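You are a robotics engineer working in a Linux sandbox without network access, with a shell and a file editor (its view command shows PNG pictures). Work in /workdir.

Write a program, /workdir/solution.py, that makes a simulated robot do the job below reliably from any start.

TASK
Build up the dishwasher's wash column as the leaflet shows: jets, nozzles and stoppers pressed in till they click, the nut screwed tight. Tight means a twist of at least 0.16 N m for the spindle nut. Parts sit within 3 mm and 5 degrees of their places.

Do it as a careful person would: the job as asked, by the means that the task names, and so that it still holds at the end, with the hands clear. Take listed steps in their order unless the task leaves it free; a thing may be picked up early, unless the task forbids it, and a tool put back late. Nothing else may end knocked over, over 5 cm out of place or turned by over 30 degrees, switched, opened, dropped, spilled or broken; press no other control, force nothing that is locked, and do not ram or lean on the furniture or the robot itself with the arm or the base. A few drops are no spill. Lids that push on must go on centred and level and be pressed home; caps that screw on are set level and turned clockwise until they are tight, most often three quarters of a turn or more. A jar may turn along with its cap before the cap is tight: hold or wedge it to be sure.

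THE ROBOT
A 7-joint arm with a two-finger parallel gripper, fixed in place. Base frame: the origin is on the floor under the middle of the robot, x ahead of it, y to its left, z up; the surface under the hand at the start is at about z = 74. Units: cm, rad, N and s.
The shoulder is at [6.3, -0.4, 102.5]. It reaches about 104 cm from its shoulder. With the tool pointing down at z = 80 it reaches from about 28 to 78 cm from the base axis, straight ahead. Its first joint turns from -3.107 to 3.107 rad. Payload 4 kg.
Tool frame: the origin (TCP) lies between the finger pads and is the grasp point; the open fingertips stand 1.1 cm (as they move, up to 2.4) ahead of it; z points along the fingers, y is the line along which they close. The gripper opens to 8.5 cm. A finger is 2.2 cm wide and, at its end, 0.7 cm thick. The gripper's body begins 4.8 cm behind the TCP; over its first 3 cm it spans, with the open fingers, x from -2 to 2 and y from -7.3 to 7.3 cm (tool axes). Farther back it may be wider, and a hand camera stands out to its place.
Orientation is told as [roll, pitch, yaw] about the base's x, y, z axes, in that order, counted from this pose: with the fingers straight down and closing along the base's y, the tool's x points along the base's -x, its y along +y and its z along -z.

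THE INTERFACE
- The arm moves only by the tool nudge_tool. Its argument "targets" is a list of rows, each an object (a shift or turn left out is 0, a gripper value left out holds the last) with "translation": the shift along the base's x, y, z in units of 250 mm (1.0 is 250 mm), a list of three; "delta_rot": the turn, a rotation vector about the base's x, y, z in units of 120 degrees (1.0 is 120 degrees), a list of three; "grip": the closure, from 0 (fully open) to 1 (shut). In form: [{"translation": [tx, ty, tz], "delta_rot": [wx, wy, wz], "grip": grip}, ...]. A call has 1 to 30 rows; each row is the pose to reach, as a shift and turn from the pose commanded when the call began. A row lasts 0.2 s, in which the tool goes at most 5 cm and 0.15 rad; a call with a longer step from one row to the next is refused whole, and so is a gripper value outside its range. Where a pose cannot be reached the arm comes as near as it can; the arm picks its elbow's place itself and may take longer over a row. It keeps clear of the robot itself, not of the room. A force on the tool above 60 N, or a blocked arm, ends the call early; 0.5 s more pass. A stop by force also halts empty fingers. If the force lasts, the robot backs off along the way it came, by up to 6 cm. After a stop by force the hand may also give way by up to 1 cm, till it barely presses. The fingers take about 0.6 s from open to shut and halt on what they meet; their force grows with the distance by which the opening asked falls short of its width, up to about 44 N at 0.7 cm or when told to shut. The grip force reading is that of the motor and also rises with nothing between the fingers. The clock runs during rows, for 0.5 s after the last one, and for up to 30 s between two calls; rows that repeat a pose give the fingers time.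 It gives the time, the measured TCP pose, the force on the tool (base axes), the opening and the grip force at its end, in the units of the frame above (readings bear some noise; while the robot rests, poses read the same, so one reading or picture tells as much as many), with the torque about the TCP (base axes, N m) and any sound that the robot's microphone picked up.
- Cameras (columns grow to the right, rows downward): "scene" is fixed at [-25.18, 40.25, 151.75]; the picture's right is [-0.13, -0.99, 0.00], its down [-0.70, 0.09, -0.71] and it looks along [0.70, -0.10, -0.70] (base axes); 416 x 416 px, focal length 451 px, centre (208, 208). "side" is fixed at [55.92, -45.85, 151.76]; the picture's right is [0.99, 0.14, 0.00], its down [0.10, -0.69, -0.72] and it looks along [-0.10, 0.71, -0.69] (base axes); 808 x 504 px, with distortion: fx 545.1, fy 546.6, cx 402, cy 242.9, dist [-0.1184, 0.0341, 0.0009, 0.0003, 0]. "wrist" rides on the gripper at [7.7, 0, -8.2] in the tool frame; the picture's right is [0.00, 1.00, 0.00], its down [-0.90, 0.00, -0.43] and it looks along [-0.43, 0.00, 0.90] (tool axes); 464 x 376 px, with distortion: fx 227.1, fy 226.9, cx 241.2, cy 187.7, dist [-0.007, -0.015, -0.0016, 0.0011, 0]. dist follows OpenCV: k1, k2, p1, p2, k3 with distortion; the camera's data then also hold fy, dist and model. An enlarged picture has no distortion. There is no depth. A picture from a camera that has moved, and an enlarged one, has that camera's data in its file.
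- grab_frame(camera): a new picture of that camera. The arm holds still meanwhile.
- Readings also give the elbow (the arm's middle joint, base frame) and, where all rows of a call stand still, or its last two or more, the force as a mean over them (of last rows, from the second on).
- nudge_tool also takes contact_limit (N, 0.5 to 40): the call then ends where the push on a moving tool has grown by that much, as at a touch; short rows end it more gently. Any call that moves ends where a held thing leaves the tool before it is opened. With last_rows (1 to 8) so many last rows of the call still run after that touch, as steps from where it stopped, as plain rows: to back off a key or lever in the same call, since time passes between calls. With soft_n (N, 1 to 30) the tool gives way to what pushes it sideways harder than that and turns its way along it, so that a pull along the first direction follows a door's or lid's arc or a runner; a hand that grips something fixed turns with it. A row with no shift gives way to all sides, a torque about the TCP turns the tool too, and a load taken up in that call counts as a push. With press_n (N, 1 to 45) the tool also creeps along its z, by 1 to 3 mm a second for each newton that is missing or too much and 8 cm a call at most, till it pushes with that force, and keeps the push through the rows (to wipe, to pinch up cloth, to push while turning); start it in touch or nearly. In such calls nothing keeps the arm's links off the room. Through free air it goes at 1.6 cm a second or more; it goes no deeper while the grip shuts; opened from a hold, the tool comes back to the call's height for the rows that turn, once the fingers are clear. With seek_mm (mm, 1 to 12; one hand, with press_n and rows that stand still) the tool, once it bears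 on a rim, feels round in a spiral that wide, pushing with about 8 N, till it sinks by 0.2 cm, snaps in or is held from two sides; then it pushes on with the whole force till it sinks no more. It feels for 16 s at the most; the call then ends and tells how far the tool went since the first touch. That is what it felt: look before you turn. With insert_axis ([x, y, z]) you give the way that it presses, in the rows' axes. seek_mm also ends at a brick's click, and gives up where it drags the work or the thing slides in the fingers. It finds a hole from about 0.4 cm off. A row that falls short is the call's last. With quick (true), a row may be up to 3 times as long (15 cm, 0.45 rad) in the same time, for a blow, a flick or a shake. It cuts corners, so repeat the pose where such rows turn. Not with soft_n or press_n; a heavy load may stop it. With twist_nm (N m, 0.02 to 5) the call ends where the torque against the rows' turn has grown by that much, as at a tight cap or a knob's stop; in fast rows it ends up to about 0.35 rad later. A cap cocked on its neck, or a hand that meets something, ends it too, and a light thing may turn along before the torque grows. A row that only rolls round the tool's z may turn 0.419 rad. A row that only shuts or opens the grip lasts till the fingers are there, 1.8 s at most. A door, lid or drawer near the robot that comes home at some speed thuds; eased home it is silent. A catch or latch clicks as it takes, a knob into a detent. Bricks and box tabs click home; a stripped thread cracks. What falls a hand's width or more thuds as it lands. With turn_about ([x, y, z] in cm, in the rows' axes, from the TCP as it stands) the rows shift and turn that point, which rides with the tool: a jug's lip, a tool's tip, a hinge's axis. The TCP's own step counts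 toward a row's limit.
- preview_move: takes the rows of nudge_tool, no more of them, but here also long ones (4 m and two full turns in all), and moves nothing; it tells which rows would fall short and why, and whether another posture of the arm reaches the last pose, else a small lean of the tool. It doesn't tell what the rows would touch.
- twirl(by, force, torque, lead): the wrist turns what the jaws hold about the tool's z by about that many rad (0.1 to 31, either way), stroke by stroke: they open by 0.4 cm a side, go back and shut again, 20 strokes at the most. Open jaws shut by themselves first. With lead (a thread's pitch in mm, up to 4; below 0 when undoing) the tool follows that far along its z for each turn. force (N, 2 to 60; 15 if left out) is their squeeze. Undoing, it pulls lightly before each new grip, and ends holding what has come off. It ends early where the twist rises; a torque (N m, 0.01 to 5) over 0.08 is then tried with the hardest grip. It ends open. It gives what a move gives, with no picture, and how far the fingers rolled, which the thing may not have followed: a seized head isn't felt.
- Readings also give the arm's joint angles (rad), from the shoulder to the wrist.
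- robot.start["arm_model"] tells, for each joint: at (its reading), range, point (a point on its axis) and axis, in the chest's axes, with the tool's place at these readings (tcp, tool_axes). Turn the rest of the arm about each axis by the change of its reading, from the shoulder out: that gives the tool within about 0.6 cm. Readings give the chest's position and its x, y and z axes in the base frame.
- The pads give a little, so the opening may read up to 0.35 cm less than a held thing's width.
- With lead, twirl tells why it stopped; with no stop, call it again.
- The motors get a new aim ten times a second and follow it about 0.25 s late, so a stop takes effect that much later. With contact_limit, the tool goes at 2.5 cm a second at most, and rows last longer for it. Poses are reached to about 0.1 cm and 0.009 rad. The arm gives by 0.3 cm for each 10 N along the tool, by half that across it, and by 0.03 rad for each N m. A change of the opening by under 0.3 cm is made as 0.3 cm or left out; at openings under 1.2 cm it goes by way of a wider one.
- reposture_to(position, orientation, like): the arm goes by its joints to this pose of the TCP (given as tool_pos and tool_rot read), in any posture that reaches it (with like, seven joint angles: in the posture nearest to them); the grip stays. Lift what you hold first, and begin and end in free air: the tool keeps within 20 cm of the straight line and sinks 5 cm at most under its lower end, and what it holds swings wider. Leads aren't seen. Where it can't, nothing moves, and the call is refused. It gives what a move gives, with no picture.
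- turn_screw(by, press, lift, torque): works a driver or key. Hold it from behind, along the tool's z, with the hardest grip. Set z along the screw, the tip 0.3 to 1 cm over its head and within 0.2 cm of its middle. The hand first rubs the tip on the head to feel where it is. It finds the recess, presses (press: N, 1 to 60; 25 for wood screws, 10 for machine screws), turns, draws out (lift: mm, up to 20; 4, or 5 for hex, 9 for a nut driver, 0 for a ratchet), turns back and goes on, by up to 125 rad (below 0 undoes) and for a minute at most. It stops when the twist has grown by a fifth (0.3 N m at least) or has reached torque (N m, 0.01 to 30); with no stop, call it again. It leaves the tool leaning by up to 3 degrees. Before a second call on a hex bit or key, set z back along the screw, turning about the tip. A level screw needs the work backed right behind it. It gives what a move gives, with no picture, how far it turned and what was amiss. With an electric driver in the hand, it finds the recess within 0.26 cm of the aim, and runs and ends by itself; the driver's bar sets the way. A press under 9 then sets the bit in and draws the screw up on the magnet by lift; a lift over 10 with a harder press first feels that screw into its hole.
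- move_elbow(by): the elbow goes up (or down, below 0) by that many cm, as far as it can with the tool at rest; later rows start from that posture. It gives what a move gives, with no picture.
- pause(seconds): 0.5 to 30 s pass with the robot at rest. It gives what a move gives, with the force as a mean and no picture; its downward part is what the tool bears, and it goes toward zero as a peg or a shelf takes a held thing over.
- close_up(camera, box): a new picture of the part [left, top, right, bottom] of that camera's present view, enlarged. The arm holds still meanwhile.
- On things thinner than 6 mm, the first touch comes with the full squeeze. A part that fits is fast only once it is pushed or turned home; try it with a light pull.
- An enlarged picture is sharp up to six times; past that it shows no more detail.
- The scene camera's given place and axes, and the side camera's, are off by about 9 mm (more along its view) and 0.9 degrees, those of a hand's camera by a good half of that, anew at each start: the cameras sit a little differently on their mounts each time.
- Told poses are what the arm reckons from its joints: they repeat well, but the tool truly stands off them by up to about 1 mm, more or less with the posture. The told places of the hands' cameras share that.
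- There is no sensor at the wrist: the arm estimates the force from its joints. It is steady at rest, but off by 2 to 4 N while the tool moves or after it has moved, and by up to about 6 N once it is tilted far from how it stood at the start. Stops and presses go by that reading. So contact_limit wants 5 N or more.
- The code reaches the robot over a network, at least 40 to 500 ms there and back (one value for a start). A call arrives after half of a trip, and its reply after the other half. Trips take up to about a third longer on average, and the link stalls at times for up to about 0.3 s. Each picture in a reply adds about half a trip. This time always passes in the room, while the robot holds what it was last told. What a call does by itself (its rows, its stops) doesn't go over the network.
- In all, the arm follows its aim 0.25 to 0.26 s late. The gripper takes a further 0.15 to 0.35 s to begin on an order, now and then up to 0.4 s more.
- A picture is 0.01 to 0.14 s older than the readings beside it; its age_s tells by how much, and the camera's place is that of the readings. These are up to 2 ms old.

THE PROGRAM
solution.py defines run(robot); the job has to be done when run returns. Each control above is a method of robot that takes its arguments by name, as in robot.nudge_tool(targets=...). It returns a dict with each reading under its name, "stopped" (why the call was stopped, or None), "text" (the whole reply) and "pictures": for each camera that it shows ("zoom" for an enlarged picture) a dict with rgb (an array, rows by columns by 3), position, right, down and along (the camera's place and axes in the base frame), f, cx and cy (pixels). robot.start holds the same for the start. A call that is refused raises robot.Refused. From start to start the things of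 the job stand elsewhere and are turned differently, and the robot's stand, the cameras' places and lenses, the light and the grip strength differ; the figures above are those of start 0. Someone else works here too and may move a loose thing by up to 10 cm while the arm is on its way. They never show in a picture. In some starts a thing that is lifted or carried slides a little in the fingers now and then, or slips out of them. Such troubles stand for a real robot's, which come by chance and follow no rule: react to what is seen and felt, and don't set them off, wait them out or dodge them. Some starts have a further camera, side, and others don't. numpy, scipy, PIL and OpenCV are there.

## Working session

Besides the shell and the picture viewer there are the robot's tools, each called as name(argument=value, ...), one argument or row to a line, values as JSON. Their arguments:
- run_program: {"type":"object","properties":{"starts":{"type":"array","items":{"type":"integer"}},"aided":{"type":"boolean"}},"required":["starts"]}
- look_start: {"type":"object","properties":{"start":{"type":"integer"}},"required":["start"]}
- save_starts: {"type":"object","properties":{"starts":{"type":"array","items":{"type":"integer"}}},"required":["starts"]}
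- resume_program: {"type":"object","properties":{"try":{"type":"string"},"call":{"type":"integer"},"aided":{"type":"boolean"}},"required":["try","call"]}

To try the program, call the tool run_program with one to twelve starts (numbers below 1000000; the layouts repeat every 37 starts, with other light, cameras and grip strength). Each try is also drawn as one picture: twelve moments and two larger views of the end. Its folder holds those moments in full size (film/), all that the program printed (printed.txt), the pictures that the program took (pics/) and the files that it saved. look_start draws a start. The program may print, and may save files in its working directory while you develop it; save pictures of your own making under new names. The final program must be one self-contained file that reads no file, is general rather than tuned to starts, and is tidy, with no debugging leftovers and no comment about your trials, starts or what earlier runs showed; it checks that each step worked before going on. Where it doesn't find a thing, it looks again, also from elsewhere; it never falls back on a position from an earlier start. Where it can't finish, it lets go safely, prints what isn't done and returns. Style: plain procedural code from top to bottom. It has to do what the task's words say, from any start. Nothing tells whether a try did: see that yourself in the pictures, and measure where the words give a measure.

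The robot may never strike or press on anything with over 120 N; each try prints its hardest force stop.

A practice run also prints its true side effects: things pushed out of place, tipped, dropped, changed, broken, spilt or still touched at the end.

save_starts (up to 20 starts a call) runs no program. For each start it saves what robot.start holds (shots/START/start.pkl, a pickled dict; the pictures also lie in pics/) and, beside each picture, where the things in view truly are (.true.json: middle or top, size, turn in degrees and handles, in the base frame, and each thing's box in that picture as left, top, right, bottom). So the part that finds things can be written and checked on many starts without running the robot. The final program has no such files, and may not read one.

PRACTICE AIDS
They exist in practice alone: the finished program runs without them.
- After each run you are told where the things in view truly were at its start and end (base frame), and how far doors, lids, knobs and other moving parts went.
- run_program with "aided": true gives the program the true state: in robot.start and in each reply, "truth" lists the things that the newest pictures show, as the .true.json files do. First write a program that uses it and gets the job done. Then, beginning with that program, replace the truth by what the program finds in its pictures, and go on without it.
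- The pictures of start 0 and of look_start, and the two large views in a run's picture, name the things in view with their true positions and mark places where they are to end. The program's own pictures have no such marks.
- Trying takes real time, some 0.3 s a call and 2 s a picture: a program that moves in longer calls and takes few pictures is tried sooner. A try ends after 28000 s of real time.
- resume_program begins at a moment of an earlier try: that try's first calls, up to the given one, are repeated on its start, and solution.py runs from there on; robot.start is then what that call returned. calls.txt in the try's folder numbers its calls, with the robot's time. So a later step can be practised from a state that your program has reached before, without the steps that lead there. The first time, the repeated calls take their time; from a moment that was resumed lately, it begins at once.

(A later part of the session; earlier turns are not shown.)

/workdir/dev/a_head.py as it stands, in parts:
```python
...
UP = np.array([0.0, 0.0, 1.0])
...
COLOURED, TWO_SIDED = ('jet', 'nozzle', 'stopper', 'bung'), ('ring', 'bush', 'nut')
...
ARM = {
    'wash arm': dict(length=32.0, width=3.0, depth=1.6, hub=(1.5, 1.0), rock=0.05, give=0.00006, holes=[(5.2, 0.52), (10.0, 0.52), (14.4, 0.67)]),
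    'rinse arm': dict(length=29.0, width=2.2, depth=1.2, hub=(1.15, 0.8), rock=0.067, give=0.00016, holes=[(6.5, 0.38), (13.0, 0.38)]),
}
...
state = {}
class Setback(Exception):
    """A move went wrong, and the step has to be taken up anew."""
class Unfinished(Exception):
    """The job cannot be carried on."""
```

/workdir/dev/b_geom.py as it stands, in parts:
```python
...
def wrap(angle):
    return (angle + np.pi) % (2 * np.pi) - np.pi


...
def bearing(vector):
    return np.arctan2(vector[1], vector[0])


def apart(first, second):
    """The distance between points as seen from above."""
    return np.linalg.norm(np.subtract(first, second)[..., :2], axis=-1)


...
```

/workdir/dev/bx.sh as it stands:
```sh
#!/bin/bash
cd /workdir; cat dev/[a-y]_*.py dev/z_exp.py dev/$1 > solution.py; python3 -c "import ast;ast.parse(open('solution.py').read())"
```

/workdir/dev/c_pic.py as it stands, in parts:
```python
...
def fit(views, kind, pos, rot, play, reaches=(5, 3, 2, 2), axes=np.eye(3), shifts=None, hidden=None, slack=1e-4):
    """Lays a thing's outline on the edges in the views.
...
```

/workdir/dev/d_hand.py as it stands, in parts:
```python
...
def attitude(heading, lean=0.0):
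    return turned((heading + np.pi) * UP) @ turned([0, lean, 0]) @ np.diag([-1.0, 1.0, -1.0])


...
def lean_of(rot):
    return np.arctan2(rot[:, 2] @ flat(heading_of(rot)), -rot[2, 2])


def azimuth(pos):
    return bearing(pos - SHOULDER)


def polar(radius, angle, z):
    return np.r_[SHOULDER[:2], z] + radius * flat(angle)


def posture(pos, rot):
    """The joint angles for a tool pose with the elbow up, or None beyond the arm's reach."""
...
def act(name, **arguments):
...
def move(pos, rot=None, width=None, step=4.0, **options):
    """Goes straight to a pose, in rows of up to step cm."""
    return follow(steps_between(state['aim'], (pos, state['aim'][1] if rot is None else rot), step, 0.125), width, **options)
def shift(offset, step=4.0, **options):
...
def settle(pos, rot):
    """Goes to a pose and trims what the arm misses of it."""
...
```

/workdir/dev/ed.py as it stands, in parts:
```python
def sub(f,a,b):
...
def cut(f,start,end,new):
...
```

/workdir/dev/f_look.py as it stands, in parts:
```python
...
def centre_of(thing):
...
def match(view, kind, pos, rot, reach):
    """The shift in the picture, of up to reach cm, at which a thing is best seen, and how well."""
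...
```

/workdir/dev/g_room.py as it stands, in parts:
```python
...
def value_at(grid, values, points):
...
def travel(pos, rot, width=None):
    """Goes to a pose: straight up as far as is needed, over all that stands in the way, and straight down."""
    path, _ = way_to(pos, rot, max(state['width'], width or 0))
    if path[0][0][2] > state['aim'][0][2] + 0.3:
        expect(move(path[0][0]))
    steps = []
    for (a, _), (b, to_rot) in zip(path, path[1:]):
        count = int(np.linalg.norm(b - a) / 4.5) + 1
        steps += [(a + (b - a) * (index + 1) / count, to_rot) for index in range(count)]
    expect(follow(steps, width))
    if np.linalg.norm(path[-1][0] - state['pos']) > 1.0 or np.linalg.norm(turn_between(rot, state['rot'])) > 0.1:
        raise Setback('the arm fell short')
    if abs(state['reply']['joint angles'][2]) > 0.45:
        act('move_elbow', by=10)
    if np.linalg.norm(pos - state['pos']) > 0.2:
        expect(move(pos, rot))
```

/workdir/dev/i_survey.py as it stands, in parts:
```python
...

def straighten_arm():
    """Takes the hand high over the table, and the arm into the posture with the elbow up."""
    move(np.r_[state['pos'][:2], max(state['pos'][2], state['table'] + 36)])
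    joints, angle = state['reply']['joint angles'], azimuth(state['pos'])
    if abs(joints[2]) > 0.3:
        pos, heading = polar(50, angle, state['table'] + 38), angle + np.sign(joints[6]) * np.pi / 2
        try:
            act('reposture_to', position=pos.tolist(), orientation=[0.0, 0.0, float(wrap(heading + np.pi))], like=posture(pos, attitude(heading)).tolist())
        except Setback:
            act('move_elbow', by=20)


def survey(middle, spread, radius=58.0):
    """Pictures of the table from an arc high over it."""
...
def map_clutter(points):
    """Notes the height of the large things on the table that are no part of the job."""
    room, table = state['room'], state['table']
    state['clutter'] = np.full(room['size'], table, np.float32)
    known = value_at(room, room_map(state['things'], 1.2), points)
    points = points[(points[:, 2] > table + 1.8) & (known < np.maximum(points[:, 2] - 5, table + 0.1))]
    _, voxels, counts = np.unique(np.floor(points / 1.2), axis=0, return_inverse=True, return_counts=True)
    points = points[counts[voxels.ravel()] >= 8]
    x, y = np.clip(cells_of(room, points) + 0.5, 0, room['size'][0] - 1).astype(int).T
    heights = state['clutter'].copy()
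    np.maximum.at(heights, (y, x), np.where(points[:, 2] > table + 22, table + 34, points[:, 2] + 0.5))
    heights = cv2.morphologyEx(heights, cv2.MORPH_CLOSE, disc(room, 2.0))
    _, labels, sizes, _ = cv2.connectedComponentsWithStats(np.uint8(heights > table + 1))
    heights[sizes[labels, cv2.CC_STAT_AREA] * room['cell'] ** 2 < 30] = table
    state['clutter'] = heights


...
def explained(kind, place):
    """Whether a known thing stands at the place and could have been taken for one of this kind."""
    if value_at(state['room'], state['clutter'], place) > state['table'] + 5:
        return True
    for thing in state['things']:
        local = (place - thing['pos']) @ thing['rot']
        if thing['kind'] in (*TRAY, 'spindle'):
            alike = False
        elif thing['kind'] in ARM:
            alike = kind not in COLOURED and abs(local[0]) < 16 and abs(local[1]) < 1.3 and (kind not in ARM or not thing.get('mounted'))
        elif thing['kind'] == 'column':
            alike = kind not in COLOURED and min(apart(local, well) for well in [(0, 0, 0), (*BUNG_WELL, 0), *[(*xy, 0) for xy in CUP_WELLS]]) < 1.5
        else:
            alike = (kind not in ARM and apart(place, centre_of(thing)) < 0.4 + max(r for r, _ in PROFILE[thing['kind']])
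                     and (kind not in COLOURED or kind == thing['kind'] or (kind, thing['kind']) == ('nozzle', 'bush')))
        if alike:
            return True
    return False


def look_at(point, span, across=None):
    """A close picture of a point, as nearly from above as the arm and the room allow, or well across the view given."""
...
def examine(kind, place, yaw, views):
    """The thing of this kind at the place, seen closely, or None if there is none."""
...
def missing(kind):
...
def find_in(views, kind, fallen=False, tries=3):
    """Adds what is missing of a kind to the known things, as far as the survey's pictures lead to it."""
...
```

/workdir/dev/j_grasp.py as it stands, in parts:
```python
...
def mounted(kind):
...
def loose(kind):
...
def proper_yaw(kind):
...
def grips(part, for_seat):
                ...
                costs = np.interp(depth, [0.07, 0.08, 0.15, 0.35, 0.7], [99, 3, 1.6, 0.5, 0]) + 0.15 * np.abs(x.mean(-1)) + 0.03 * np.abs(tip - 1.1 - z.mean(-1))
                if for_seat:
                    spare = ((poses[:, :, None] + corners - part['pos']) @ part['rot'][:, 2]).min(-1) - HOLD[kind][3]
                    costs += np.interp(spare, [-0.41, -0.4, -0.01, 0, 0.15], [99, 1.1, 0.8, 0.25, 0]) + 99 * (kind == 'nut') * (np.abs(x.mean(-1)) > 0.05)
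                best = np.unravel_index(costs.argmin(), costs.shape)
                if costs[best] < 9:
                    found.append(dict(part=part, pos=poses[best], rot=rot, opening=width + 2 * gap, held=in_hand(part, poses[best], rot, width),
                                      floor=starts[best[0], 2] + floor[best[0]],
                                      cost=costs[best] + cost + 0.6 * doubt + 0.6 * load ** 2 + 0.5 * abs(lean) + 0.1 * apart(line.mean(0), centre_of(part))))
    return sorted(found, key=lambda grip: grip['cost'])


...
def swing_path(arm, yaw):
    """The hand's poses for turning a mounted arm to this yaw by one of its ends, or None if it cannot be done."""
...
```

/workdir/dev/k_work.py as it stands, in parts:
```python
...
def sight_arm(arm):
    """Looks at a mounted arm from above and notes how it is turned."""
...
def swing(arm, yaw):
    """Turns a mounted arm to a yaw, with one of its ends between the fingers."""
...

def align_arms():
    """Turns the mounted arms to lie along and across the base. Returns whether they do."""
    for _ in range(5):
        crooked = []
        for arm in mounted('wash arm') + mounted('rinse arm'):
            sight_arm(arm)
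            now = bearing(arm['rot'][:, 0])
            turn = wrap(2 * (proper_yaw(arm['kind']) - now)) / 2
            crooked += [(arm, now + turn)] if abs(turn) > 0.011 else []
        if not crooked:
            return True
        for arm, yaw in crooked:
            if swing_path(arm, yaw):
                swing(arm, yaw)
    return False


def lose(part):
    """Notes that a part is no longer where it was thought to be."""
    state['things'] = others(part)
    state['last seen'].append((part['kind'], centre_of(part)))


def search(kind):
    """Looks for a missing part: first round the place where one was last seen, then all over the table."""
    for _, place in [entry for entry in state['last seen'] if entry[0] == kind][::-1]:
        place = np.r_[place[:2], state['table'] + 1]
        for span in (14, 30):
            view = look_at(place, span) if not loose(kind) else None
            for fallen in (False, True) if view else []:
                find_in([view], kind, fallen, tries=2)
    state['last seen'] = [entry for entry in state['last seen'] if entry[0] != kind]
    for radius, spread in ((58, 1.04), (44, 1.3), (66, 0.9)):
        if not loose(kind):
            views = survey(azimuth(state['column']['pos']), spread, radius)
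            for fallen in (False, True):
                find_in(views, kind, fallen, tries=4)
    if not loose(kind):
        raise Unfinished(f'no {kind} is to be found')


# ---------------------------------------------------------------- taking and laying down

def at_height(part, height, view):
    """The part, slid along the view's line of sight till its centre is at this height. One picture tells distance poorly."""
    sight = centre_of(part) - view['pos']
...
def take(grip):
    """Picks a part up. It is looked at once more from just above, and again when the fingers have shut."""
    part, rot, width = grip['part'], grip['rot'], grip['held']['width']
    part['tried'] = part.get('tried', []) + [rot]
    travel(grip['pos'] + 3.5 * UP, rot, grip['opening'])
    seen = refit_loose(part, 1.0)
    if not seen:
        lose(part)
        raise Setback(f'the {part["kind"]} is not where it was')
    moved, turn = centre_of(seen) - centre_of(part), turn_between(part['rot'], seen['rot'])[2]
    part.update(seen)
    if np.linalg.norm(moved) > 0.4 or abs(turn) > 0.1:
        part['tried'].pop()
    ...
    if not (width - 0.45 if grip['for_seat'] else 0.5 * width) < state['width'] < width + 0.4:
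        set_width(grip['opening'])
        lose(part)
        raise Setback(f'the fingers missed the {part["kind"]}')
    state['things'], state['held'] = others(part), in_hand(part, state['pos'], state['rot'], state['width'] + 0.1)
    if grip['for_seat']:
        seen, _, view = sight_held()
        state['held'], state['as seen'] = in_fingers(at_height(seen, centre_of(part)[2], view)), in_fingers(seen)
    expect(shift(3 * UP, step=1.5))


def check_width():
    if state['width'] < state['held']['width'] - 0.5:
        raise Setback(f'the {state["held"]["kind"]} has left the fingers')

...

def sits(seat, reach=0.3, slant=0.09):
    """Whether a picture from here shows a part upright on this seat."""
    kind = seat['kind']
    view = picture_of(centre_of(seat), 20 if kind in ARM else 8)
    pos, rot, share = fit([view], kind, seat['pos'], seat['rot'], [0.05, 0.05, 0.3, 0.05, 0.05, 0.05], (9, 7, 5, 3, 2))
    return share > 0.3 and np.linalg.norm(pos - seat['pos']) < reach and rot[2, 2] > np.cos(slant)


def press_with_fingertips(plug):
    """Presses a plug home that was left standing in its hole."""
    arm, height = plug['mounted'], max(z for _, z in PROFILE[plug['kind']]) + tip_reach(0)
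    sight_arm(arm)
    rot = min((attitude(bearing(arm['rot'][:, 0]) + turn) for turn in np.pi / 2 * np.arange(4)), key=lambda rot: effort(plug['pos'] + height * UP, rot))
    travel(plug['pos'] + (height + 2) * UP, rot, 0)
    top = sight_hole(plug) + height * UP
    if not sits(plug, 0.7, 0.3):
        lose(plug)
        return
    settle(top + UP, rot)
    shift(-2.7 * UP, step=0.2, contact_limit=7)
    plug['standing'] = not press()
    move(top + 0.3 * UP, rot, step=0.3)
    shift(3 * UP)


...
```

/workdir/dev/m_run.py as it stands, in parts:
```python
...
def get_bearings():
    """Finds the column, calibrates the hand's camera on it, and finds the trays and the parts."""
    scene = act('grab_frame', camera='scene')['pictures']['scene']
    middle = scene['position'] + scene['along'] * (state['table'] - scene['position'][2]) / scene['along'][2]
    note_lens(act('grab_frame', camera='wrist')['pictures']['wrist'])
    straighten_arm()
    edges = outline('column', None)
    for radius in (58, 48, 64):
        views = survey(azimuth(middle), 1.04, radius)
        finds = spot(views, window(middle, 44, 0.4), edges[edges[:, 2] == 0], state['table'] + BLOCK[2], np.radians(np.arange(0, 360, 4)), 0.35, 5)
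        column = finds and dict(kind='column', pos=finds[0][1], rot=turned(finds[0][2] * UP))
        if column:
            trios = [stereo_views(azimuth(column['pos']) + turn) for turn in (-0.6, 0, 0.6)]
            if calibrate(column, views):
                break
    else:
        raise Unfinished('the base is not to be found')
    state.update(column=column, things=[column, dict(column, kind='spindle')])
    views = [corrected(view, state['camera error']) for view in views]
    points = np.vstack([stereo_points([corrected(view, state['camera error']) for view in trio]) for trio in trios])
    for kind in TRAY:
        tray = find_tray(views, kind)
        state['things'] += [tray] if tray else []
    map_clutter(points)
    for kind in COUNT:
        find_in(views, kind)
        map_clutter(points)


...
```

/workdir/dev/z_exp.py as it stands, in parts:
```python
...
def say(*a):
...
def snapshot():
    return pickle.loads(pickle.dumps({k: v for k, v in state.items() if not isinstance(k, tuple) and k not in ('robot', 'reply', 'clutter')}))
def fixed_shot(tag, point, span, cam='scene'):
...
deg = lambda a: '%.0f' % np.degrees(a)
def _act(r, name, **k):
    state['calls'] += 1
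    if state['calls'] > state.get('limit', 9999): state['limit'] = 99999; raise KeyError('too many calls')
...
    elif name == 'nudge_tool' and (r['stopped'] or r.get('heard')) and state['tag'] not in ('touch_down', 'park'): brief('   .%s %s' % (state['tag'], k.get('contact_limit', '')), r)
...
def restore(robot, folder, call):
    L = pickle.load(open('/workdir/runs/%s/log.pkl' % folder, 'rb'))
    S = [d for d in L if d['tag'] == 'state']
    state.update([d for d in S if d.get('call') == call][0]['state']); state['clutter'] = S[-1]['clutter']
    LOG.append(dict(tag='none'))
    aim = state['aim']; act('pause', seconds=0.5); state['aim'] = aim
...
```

View /workdir/m.png

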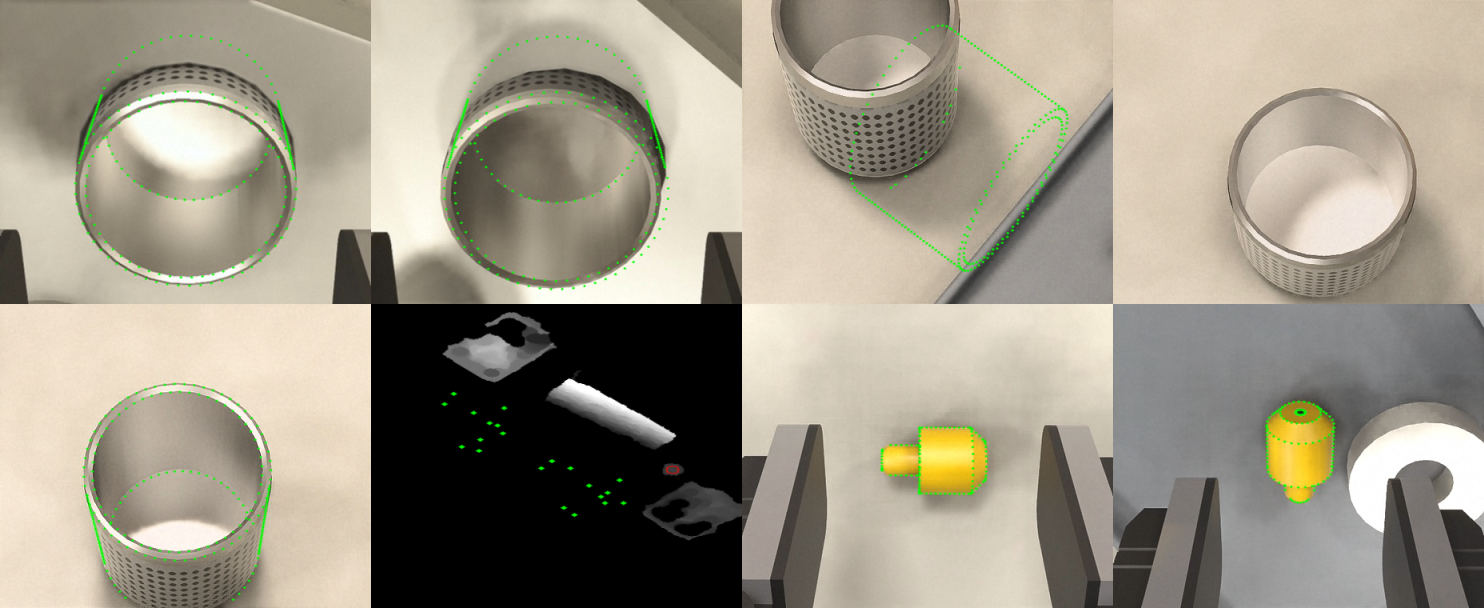

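```bash
cd /workdir/dev; python3 - <<'EOF'
from ed import *
cut('k_work.py','def align_arms','def lose','''def turn_to(arm, yaw):
    """The least turn that lays an arm along this yaw."""
    return wrap(2 * (yaw - bearing(arm['rot'][:, 0]))) / 2


def align_arms():
    """Turns the mounted arms to lie along and across the base. Returns whether they do."""
    arms = mounted('wash arm') + mounted('rinse arm')
    for _ in range(12):
        for arm in arms:
            sight_arm(arm)
        crooked = [arm for arm in arms if abs(turn_to(arm, proper_yaw(arm['kind']))) > 0.011]
        if not crooked:
            return True
        arm, other = crooked[0], arms[crooked[0] is arms[0]]
        turn = turn_to(arm, proper_yaw(arm['kind']))
        aside = turn_to(other, bearing(arm['rot'][:, 0]) + np.clip(turn / 2, -0.4, 0.4) + np.pi / 2)
        options = [(arm, turn), (arm, turn - np.copysign(np.pi, turn))] + [(other, aside)] * int(abs(aside) > 0.1) + [(arm, turn / 2), (arm, turn / 4)]
        for which, angle in options:
            if swing_path(which, bearing(which['rot'][:, 0]) + angle):
                swing(which, bearing(which['rot'][:, 0]) + angle)
                break
    return False


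''')
cut('k_work.py','def search','# ---------------------------------------------------------------- taking','''def search(kind):
    """Looks for missing parts: round the places where they were last seen and, if none is at hand, all over the table."""
    while state['last seen']:
        lost, place = state['last seen'].pop()
        count, place = missing(lost), np.r_[place[:2], min(place[2], state['table'] + 1) if apart(place, state['column']['pos']) > 12 else place[2]]
        for span in (14, 30):
            view = look_at(place, span) if missing(lost) == count else None
            for fallen in (False, True):
                if view and missing(lost) == count:
                    find_in([view], lost, fallen, tries=2)
        found = examine(lost, place, 0.0, []) if missing(lost) == count and lost not in ARM else None
        state['things'] += [found] if found else []
    for radius, spread in ((58, 1.04), (44, 1.3), (52, 1.43)):
        if not loose(kind):
            views = survey(azimuth(state['column']['pos']), spread, radius)
            for fallen in (False, True):
                find_in(views, kind, fallen, tries=4)
    if not loose(kind):
        raise Unfinished(f'no {kind} is to be found')


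''')
sub('k_work.py',"""    if not loose(kind):
        search(kind)
    grip,""","""    search(kind)
    grip,""")
cut('k_work.py','def sits','def press_with','''def sits(seat, reach=0.3, slant=0.09):
    """Whether a picture from here, or else one from above, shows a part upright on this seat."""
    def sunk(_, points):
        return seat['pos'][2] + points[:, 2] < state['column']['pos'][2]

    kind = seat['kind']
    for look in (picture_of, look_at):
        view = look(centre_of(seat), 20 if kind in ARM else 8)
        for shifts in (None, [match(view, kind, seat['pos'], seat['rot'], 0.4)[0]]) if view else []:
            pos, rot, share = fit([view], kind, seat['pos'], seat['rot'], [0.08, 0.08, 0.3, 0.05, 0.05, 0.05], (9, 7, 5, 3, 2), shifts=shifts, hidden=sunk)
            if share > 0.35 and np.linalg.norm(pos - seat['pos']) < reach and rot[2, 2] > np.cos(slant):
                return True
    return False


''')
sub('k_work.py',"""    settle(top + UP, rot)
""","""    travel(top + UP, rot, 0)
    settle(top + UP, rot)
""")
sub('k_work.py',"""    part['tried'] = part.get('tried', []) + [rot]
""","""    part.update(tried=part.get('tried', []) + [rot], parked=part.get('parked') and not part.get('tried'))
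""")
sub('k_work.py',"""    shift(3 * UP, step=1.5)


def fetch""","""    shift(3 * UP, step=1.5)
    if state.pop('fell short', False):
        straighten_arm()


def fetch""")
sub('g_room.py',"""        raise Setback('the arm fell short')
""","""        state['fell short'] = True
        raise Setback('the arm fell short')
""")
sub('j_grasp.py',"0.6 * doubt","0.8 * doubt")
sub('i_survey.py',"""    joints, angle = state['reply']['joint angles'], azimuth(state['pos'])
    if abs(joints[2]) > 0.3:
        pos, heading = polar(50, angle, state['table'] + 38), angle + np.sign(joints[6]) * np.pi / 2
        try:
            act('reposture_to', position=pos.tolist(), orientation=[0.0, 0.0, float(wrap(heading + np.pi))], like=posture(pos, attitude(heading)).tolist())
        except Setback:
            act('move_elbow', by=20)
""","""    angle = azimuth(state['pos'])
    pos, heading = polar(50, angle, state['table'] + 38), angle + np.sign(state['reply']['joint angles'][6]) * np.pi / 2
    try:
        act('reposture_to', position=pos.tolist(), orientation=[0.0, 0.0, float(wrap(heading + np.pi))], like=posture(pos, attitude(heading)).tolist())
    except Setback:
        act('move_elbow', by=20)
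""")
sub('m_run.py',"""    straighten_arm()
""","""    if abs(state['reply']['joint angles'][2]) > 0.3:
        straighten_arm()
    move(np.r_[state['pos'][:2], max(state['pos'][2], state['table'] + 36)])
""")
sub('m_run.py',"(58, 48, 64)","(58, 48, 53)")
sub('i_survey.py',"""    heights[sizes[labels, cv2.CC_STAT_AREA] * room['cell'] ** 2 < 30] = table
    state['clutter'] = heights
""","""    area = sizes[labels, cv2.CC_STAT_AREA] * room['cell'] ** 2
    state['clutter'], state['bulky'] = np.where(area < 30, np.float32(table), heights), np.where(area < 120, np.float32(table), heights)
""")
sub('i_survey.py',"value_at(state['room'], state['clutter'], place) > state['table'] + 5","value_at(state['room'], state['bulky'], place) > state['table'] + 5")
sub('i_survey.py',"alike = kind not in COLOURED and min(apart(local, well)","alike = kind not in COLOURED and local[2] < 0.3 and min(apart(local, well)")
sub('z_exp.py',"'reply', 'clutter')","'reply', 'clutter', 'bulky')")
sub('z_exp.py',"state['clutter'] = S[-1]['clutter']","state['clutter'] = state['bulky'] = S[-1]['clutter']")
sub('z_exp.py',"    if name == 'twirl'","""    j3 = r.get('joint angles', [0] * 7)[2]
    if name in ('move_elbow', 'reposture_to') or abs(j3) > 0.9 and abs(j3 - state.get('j3', 0)) > 0.15: say('      joints', name, state.get('tag'), r['joint angles'], r['tool_pos'], 'lean', deg(lean_of(state['rot'])), 'from %.2f' % state.get('j3', 0))
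    state['j3'] = j3
    if name == 'twirl'""")
EOF
grep -n "def swing_path" -A18 j_grasp.py | grep -n "wrap"; grep -n "def wrap" -A3 b_geom.py; grep -c . ../runs/026_start5/out.txt; grep -n "seat \[\|MOUNT" ../runs/026_start5/out.txt | tail -8
```

```text
6:201-    angles = np.linspace(now, now + wrap(yaw - now), int(abs(wrap(yaw - now)) / 0.06) + 2)
5:def wrap(angle):
6-    return (angle + np.pi) % (2 * np.pi) - np.pi
7-
8-
276
119:  549 359   plan jet seat [42.38 48.43 75.18] tilt 90 lean -10 80 head -72 w 1.60 2.40 cost 1.18 0.67 short 0 SWING 30
123:  574 373   plan jet seat [42.38 48.43 75.18] tilt 90 lean -10 80 head -72 w 1.60 2.40 cost 1.18 0.67 short 0 
127:  581 377   plan jet seat [42.46 48.91 75.18] tilt 90 lean -10 80 head -72 w 1.60 2.04 cost 1.43 0.68 short 0 
132:  595 388   seat [10.  0.  0.] lean 80 head 61 short 0.00
148:  654 423 MOUNT jet
163:  714 459   plan jet seat [27.69 46.25 75.19] tilt 90 lean -5 85 head -25 w 1.60 3.00 cost 0.84 0.80 short 0 
168:  729 469   seat [-10.   0.   0.] lean 85 head 26 short 0.00
184:  790 506 MOUNT jet
```

```bash
cd /workdir/dev; ls -la; wc -l [a-y]_*.py; cat bx.sh; cat p8.py; cat z_exp.py
```

```text
total 456
drwxr-xr-x 2 agent agent  4096 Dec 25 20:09 .
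drwxr-xr-x 7 agent agent  4096 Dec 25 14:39 ..
-rw-r--r-- 1 agent agent  3943 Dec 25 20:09 a_head.py
-rw-r--r-- 1 agent agent  4291 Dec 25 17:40 b_geom.py
-rw-r--r-- 1 agent agent  4853 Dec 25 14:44 base.py
-rwxr-xr-x 1 agent agent   141 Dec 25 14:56 bx.sh
-rw-r--r-- 1 agent agent  7257 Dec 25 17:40 c_pic.py
-rw-r--r-- 1 agent agent   288 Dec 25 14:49 cal0.npy
-rw-r--r-- 1 agent agent  1545 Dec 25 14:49 cal1.py
-rw-r--r-- 1 agent agent   288 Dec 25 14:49 cal12.npy
-rw-r--r-- 1 agent agent   288 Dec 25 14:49 cal19.npy
-rw-r--r-- 1 agent agent  1119 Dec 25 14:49 cal2.py
-rw-r--r-- 1 agent agent   288 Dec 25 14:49 cal3.npy
-rw-r--r-- 1 agent agent   897 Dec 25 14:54 cal3.py
-rw-r--r-- 1 agent agent   288 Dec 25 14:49 cal4.npy
-rw-r--r-- 1 agent agent   288 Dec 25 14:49 cal6.npy
-rw-r--r-- 1 agent agent  7534 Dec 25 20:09 d_hand.py
-rw-r--r-- 1 agent agent  1506 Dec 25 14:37 e1.py
-rw-r--r-- 1 agent agent  2361 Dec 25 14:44 e2.py
-rw-r--r-- 1 agent agent  1834 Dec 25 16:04 e_cal.py
-rw-r--r-- 1 agent agent   251 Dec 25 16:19 ed.py
-rw-r--r-- 1 agent agent   208 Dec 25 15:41 err0.npy
-rw-r--r-- 1 agent agent   208 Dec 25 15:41 err12.npy
-rw-r--r-- 1 agent agent   208 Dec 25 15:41 err19.npy
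-rw-r--r-- 1 agent agent   208 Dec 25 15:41 err3.npy
-rw-r--r-- 1 agent agent   208 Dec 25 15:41 err4.npy
-rw-r--r-- 1 agent agent   208 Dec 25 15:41 err6.npy
-rw-r--r-- 1 agent agent  4223 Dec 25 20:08 f_look.py
-rw-r--r-- 1 agent agent  7301 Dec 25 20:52 g_room.py
-rw-r--r-- 1 agent agent   739 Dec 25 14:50 geo1.py
-rw-r--r-- 1 agent agent  5568 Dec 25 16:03 h_find.py
-rw-r--r-- 1 agent agent 12527 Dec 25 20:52 i_survey.py
-rw-r--r-- 1 agent agent 14477 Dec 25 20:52 j_grasp.py
-rw-r--r-- 1 agent agent 19302 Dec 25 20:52 k_work.py
-rw-r--r-- 1 agent agent   611 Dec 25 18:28 lib.py
-rw-r--r-- 1 agent agent  3274 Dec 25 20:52 m_run.py
-rw-r--r-- 1 agent agent  1454 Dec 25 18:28 mont.py
-rw-r--r-- 1 agent agent   943 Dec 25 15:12 mos.py
-rwxr-xr-x 1 agent agent   279 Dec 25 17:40 o.sh
-rw-r--r-- 1 agent agent  3319 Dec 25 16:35 o1.txt
-rw-r--r-- 1 agent agent  3688 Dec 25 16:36 o2.txt
-rw-r--r-- 1 agent agent  3531 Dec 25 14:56 p1.py
-rw-r--r-- 1 agent agent  1064 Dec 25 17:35 p10.py
-rw-r--r-- 1 agent agent   599 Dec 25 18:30 p11.py
-rw-r--r-- 1 agent agent   922 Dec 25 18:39 p12.py
-rw-r--r-- 1 agent agent  1983 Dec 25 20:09 p13.py
-rw-r--r-- 1 agent agent  2488 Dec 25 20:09 p14.py
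-rw-r--r-- 1 agent agent  1764 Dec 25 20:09 p14h.py
-rw-r--r-- 1 agent agent  2858 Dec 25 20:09 p15.py
-rw-r--r-- 1 agent agent   414 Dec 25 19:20 p16.py
-rw-r--r-- 1 agent agent   120 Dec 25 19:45 p17.py
-rw-r--r-- 1 agent agent  2127 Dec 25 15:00 p2.py
-rw-r--r-- 1 agent agent  2039 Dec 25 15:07 p3.py
-rw-r--r-- 1 agent agent  3180 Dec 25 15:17 p4.py
-rw-r--r-- 1 agent agent   979 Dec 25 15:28 p5.py
-rw-r--r-- 1 agent agent  1176 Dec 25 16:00 p6.py
-rw-r--r-- 1 agent agent  2109 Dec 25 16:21 p7.py
-rw-r--r-- 1 agent agent    35 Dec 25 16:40 p8.py
-rw-r--r-- 1 agent agent   419 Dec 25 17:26 p9.py
-rw-r--r-- 1 agent agent   763 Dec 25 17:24 pv.py
-rw-r--r-- 1 agent agent   727 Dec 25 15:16 t1.py
-rw-r--r-- 1 agent agent  1708 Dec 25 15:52 t10.py
-rw-r--r-- 1 agent agent  1719 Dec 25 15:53 t11.py
-rw-r--r-- 1 agent agent   644 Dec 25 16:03 t12.py
-rw-r--r-- 1 agent agent  1632 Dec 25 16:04 t13.py
-rw-r--r-- 1 agent agent  1098 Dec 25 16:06 t14.py
-rw-r--r-- 1 agent agent   517 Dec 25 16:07 t15.py
-rw-r--r-- 1 agent agent   423 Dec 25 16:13 t16.py
-rw-r--r-- 1 agent agent   778 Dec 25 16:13 t17.py
-rw-r--r-- 1 agent agent  1064 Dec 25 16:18 t18.py
-rw-r--r-- 1 agent agent   717 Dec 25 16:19 t19.py
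-rw-r--r-- 1 agent agent   329 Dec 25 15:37 t2.py
-rw-r--r-- 1 agent agent   313 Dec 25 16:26 t20.py
-rw-r--r-- 1 agent agent  1880 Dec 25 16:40 t21.py
-rw-r--r-- 1 agent agent   735 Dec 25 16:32 t22.py
-rw-r--r-- 1 agent agent   599 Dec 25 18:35 t23.py
-rw-r--r-- 1 agent agent  2348 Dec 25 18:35 t24.py
-rw-r--r-- 1 agent agent  1202 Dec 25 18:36 t25.py
-rw-r--r-- 1 agent agent  1417 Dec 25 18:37 t26.py
-rw-r--r-- 1 agent agent  1826 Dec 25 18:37 t27.py
-rw-r--r-- 1 agent agent  1054 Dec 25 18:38 t28.py
-rw-r--r-- 1 agent agent   914 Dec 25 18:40 t29.py
-rw-r--r-- 1 agent agent   852 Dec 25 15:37 t3.py
-rw-r--r-- 1 agent agent   989 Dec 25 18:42 t30.py
-rw-r--r-- 1 agent agent   477 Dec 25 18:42 t31.py
-rw-r--r-- 1 agent agent  1107 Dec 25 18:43 t32.py
-rw-r--r-- 1 agent agent   784 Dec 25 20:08 t33.py
-rw-r--r-- 1 agent agent   815 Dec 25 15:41 t4.py
-rw-r--r-- 1 agent agent  1534 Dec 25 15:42 t5.py
-rw-r--r-- 1 agent agent  1511 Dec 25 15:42 t6.py
-rw-r--r-- 1 agent agent  1615 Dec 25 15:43 t7.py
-rw-r--r-- 1 agent agent  1428 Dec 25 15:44 t8.py
-rw-r--r-- 1 agent agent   776 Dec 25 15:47 t9.py
-rw-r--r-- 1 agent agent  4051 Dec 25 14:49 vis0.py
-rw-r--r-- 1 agent agent  8547 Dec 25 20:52 z_exp.py
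   66 a_head.py
   99 b_geom.py
  139 c_pic.py
  165 d_hand.py
   36 e_cal.py
   72 f_look.py
  158 g_room.py
   92 h_find.py
  220 i_survey.py
  247 j_grasp.py
  438 k_work.py
   81 m_run.py
 1813 total
#!/bin/bash
cd /workdir; cat dev/[a-y]_*.py dev/z_exp.py dev/$1 > solution.py; python3 -c "import ast;ast.parse(open('solution.py').read())"
def experiment(robot):
    build()


# ---- experiment scaffolding
import pickle, traceback, time
LOG, OUT = [], []
np.set_printoptions(precision=2, suppress=True, linewidth=250)
def say(*a):
    OUT.append('%5.0f %3d ' % (state['reply']['t'], state['calls']) + ' '.join('%.2f' % x if isinstance(x, (float, np.floating)) else str(x) for x in a))
def brief(tag, r=None):
    r = r or state['reply']
    say(tag, 'p', r['tool_pos'], 'F', r['force'], 'w', r['width'], r['grip_force'], 'stop', (r['stopped'] or '')[:50], r.get('heard', ''))
def keep(tag, v):
    d = {k: x for k, x in v.items() if k not in ('smooth', 'rgb') and not isinstance(k, tuple)}
    d.update(tag=tag, p=state['pos'], R=state['rot'], width=state['width'], jpg=cv2.imencode('.jpg', v['rgb'], [1, 95])[1], held=state['held'], n=len(LOG))
    LOG.append(d)
    return v
def snapshot():
    return pickle.loads(pickle.dumps({k: v for k, v in state.items() if not isinstance(k, tuple) and k not in ('robot', 'reply', 'clutter', 'bulky')}))
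def fixed_shot(tag, point, span, cam='scene'):
    aim = state['aim']
    if cam not in state: state[cam] = act('grab_frame', camera=cam)['pictures'][cam]
    c = state[cam]
    q = np.array(point, float) - c['position']
    z = q @ c['along']
    u = np.array([c['cx'] + c['f'] * (q @ c['right']) / z, c['cy'] + c['f'] * (q @ c['down']) / z])
    size = np.array(c['rgb'].shape[1::-1], float)
    half = size / 2 * max(span * c['f'] / z / size[0], 1 / 6)
    u = np.clip(u, half, size - half)
    r = act('close_up', camera=cam, box=np.r_[u - half, u + half].tolist())
    state['aim'] = aim
    return keep(tag, r['pictures']['zoom'])
def wrap_call(name, before=None, after=None):
    f = globals()[name]
    def g(*a, **k):
        old = state.get('tag'); state['tag'] = name if name not in ('act', 'picture_of', 'fit', 'travel', 'look_at', 'picture_of_held') else old
        try:
            if before: before(*a, **k)
            r = f(*a, **k)
            if after: after(r, *a, **k)
            return r
        except Setback as e:
            if not hasattr(e, 'told'): e.told = 1; say('!! SETBACK in', name, str(e)[:150], state['pos'], 'w', state['width'], state['reply']['joint angles'], '#%d' % len(LOG))
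            raise
        finally:
            state['tag'] = old
    globals()[name] = g
deg = lambda a: '%.0f' % np.degrees(a)
def _act(r, name, **k):
    state['calls'] += 1
    if state['calls'] > state.get('limit', 9999): state['limit'] = 99999; raise KeyError('too many calls')
    j3 = r.get('joint angles', [0] * 7)[2]
    if name in ('move_elbow', 'reposture_to') or abs(j3) > 0.9 and abs(j3 - state.get('j3', 0)) > 0.15: say('      joints', name, state.get('tag'), r['joint angles'], r['tool_pos'], 'lean', deg(lean_of(state['rot'])), 'from %.2f' % state.get('j3', 0))
    state['j3'] = j3
    if name == 'twirl': brief('  twirl', r); say('     ', r['text'][r['text'].rfind(']]') + 2:][:40].replace('\n', ' | '))
    elif 'seek_mm' in k: say('   seek', r['text'][r['text'].rfind(']]') + 2:][:200].replace('\n', ' | '), r['tool_pos'])
    elif name == 'nudge_tool' and (r['stopped'] or r.get('heard')) and state['tag'] not in ('touch_down', 'park'): brief('   .%s %s' % (state['tag'], k.get('contact_limit', '')), r)
def _fit(r, views, kind, pos, rot, *a, **k):
    if state['tag'] == 'sight_held': LOG[-1].setdefault('fits', []).append((kind, r[0], r[1])); state['shares'] = state.get('shares', [])[-2:] + [round(float(r[2]), 2)]
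    elif state['tag'] in ('refit_loose', 'sits'):
        say('    fit', state['tag'], kind, 'share', float(r[2]), 'd', r[0] - pos, 'turn', np.degrees(turn_between(rot, r[1])).round(0), '#%d' % (len(LOG) - 1))
        LOG[-1].setdefault('fits', []).append((kind, r[0], r[1]))
    elif 'jpg' in LOG[-1]: LOG[-1]['last'] = (kind, r[0], r[1])
def _arm(r, arm, view, yaws):
    say('    arm', arm['kind'], 'share', float(r[2]), 'd', r[0] - arm['pos'], 'dyaw %.2f' % np.degrees(wrap(bearing(r[1][:, 0]) - bearing(arm['rot'][:, 0]))), 'off %.2f' % np.degrees(wrap(2 * (bearing(r[1][:, 0]) - proper_yaw(arm['kind']))) / 2), '#%d' % (len(LOG) - 1))
    LOG[-1]['fits'] = [(arm['kind'], r[0], r[1])]
def _plan(r, kind):
    g, arm, yaw = r
    if g: say('  plan', kind, 'seat' if g['for_seat'] else 'PARK', centre_of(g['part']), 'tilt', deg(np.arccos(g['part']['rot'][2, 2])), 'lean', deg(lean_of(g['rot'])), deg(lean_of(g['way']['rot'])), 'head', deg(wrap(heading_of(g['rot']) - azimuth(g['pos']))), 'w', g['held']['width'], g['opening'], 'cost', g['cost'], g['way']['cost'], 'short', g['way'].get('short', ''), 'SWING %s' % deg(wrap(yaw - bearing(arm['rot'][:, 0]))) if arm else '')
def _mount(kind):
    state['limit'] = min(state['calls'] + 260, 1500); say('MOUNT', kind); LOG.append(dict(tag='state', kind=kind, call=state['calls'], state=snapshot()))
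def _ident(t, views, kind, centre, reach):
    say('  identify', kind, centre, 'share', float(t[1]), t[0] and centre_of(t[0]), t[0] and t[0]['rot'][:, 2], '#%d' % (len(LOG) - 1))
    LOG[-1]['ask'] = (kind, centre)
    if t[0]: LOG[-1]['fits'] = [(kind, t[0]['pos'], t[0]['rot'])]
def instrument():
    wrap_call('act', after=_act)
    wrap_call('picture_of', after=lambda v, *a: keep(state['tag'], v))
    wrap_call('fit', after=_fit); wrap_call('refit_arm', after=_arm); wrap_call('plan', after=_plan); wrap_call('mount', before=_mount); wrap_call('identify', after=_ident)
    wrap_call('touch_down', after=lambda r, *a: say('   rise', float(r)))
    wrap_call('take', after=lambda r, g: say('   taken w', state['width'], 'held', state['held']['pos'], 'lean', deg(upright_lean(state['held'])), state.get('shares'), '#%d' % (len(LOG) - 1)))
    wrap_call('sight_held', after=lambda r: say('    held d', centre_of(in_fingers(r[0])) - centre_of(state['as seen'] or state['held']), 'y %.2f' % ((r[0]['pos'] - state['pos']) @ state['rot'][:, 1]), deg(upright_lean(in_fingers(r[0])) - upright_lean(state['as seen'] or state['held'])), state['shares'][-2:], '#%d' % (len(LOG) - 1)))
    wrap_call('bear_on', after=lambda r, s, o: say('    bear', float(r), state['pos'], state['reply']['force']))
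    for n in ('feel_in', 'slide_in'): wrap_call(n, before=lambda w: say('  seat', w['seat']['spot'], 'lean', deg(lean_of(w['rot'])), 'head', deg(wrap(heading_of(w['rot']) - azimuth(w['seat']['pos']))), 'short', float(w['short'])),
              after=lambda r, w: say('   fed', 'NO' if r is None else 'h %.2f sag %.2f' % (state['pos'][2] - r[2], sag(w['seat'])), state['heard']))
    wrap_call('press', before=lambda: state.update(p0=state['pos']), after=lambda r: say('   press', r, state['pos'] - state['p0'], state['reply']['force']))
    wrap_call('sits', after=lambda r, *a: say('   sits', r))
    wrap_call('tighten', after=lambda r, *a: say('   tight', r))
    wrap_call('calibrate', after=lambda r, c, v: say('cal', r, state['camera error'], c['pos']))
    for n in ('search', 'swing', 'park', 'press_with_fingertips', 'align_arms', 'regain'): wrap_call(n, before=lambda *a, n=n: say('  >', n))
    for n in ('refit_loose', 'sight_hole', 'sight_arm', 'survey', 'stereo_views', 'examine', 'travel', 'put_on_seat'): wrap_call(n)
def begin(robot):
    state['calls'] = 0
    prepare(robot)
def run(robot):
    try:
        begin(robot); instrument()
        experiment(robot)
        say('DONE')
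    except Exception as e:
        say('ENDED', repr(e) if isinstance(e, (Unfinished, Setback)) else traceback.format_exc()); print(OUT[-1][-400:])
    try: fixed_shot('end', state['column']['pos'] + 5 * UP, 40)
    except Exception: pass
    LOG.append(dict(tag='state', kind='end', state=snapshot(), clutter=state['clutter']))
    for d in LOG:
        if d['tag'] in ('stereo_views',): d.pop('jpg', None)
    pickle.dump(LOG, open('log.pkl', 'wb'))
    open('out.txt', 'w').write('\n'.join(OUT) + '\n')
def restore(robot, folder, call):
    L = pickle.load(open('/workdir/runs/%s/log.pkl' % folder, 'rb'))
    S = [d for d in L if d['tag'] == 'state']
    state.update([d for d in S if d.get('call') == call][0]['state']); state['clutter'] = state['bulky'] = S[-1]['clutter']
    LOG.append(dict(tag='none'))
    aim = state['aim']; act('pause', seconds=0.5); state['aim'] = aim
def verbose():
    def after(r, path, width=None, **k):
        say('      go', state['tag'], len(path), path[-1][0], k, '->', r['tool_pos'], r['force'], r['ft_torque'], 'w', r['width'], (r['stopped'] or '')[:200], r.get('heard', ''))
    f = globals()['follow']
    def g(path, width=None, **k):
        r = f(path, width, **k); after(r, path, width, **k); return r
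    globals()['follow'] = g
```

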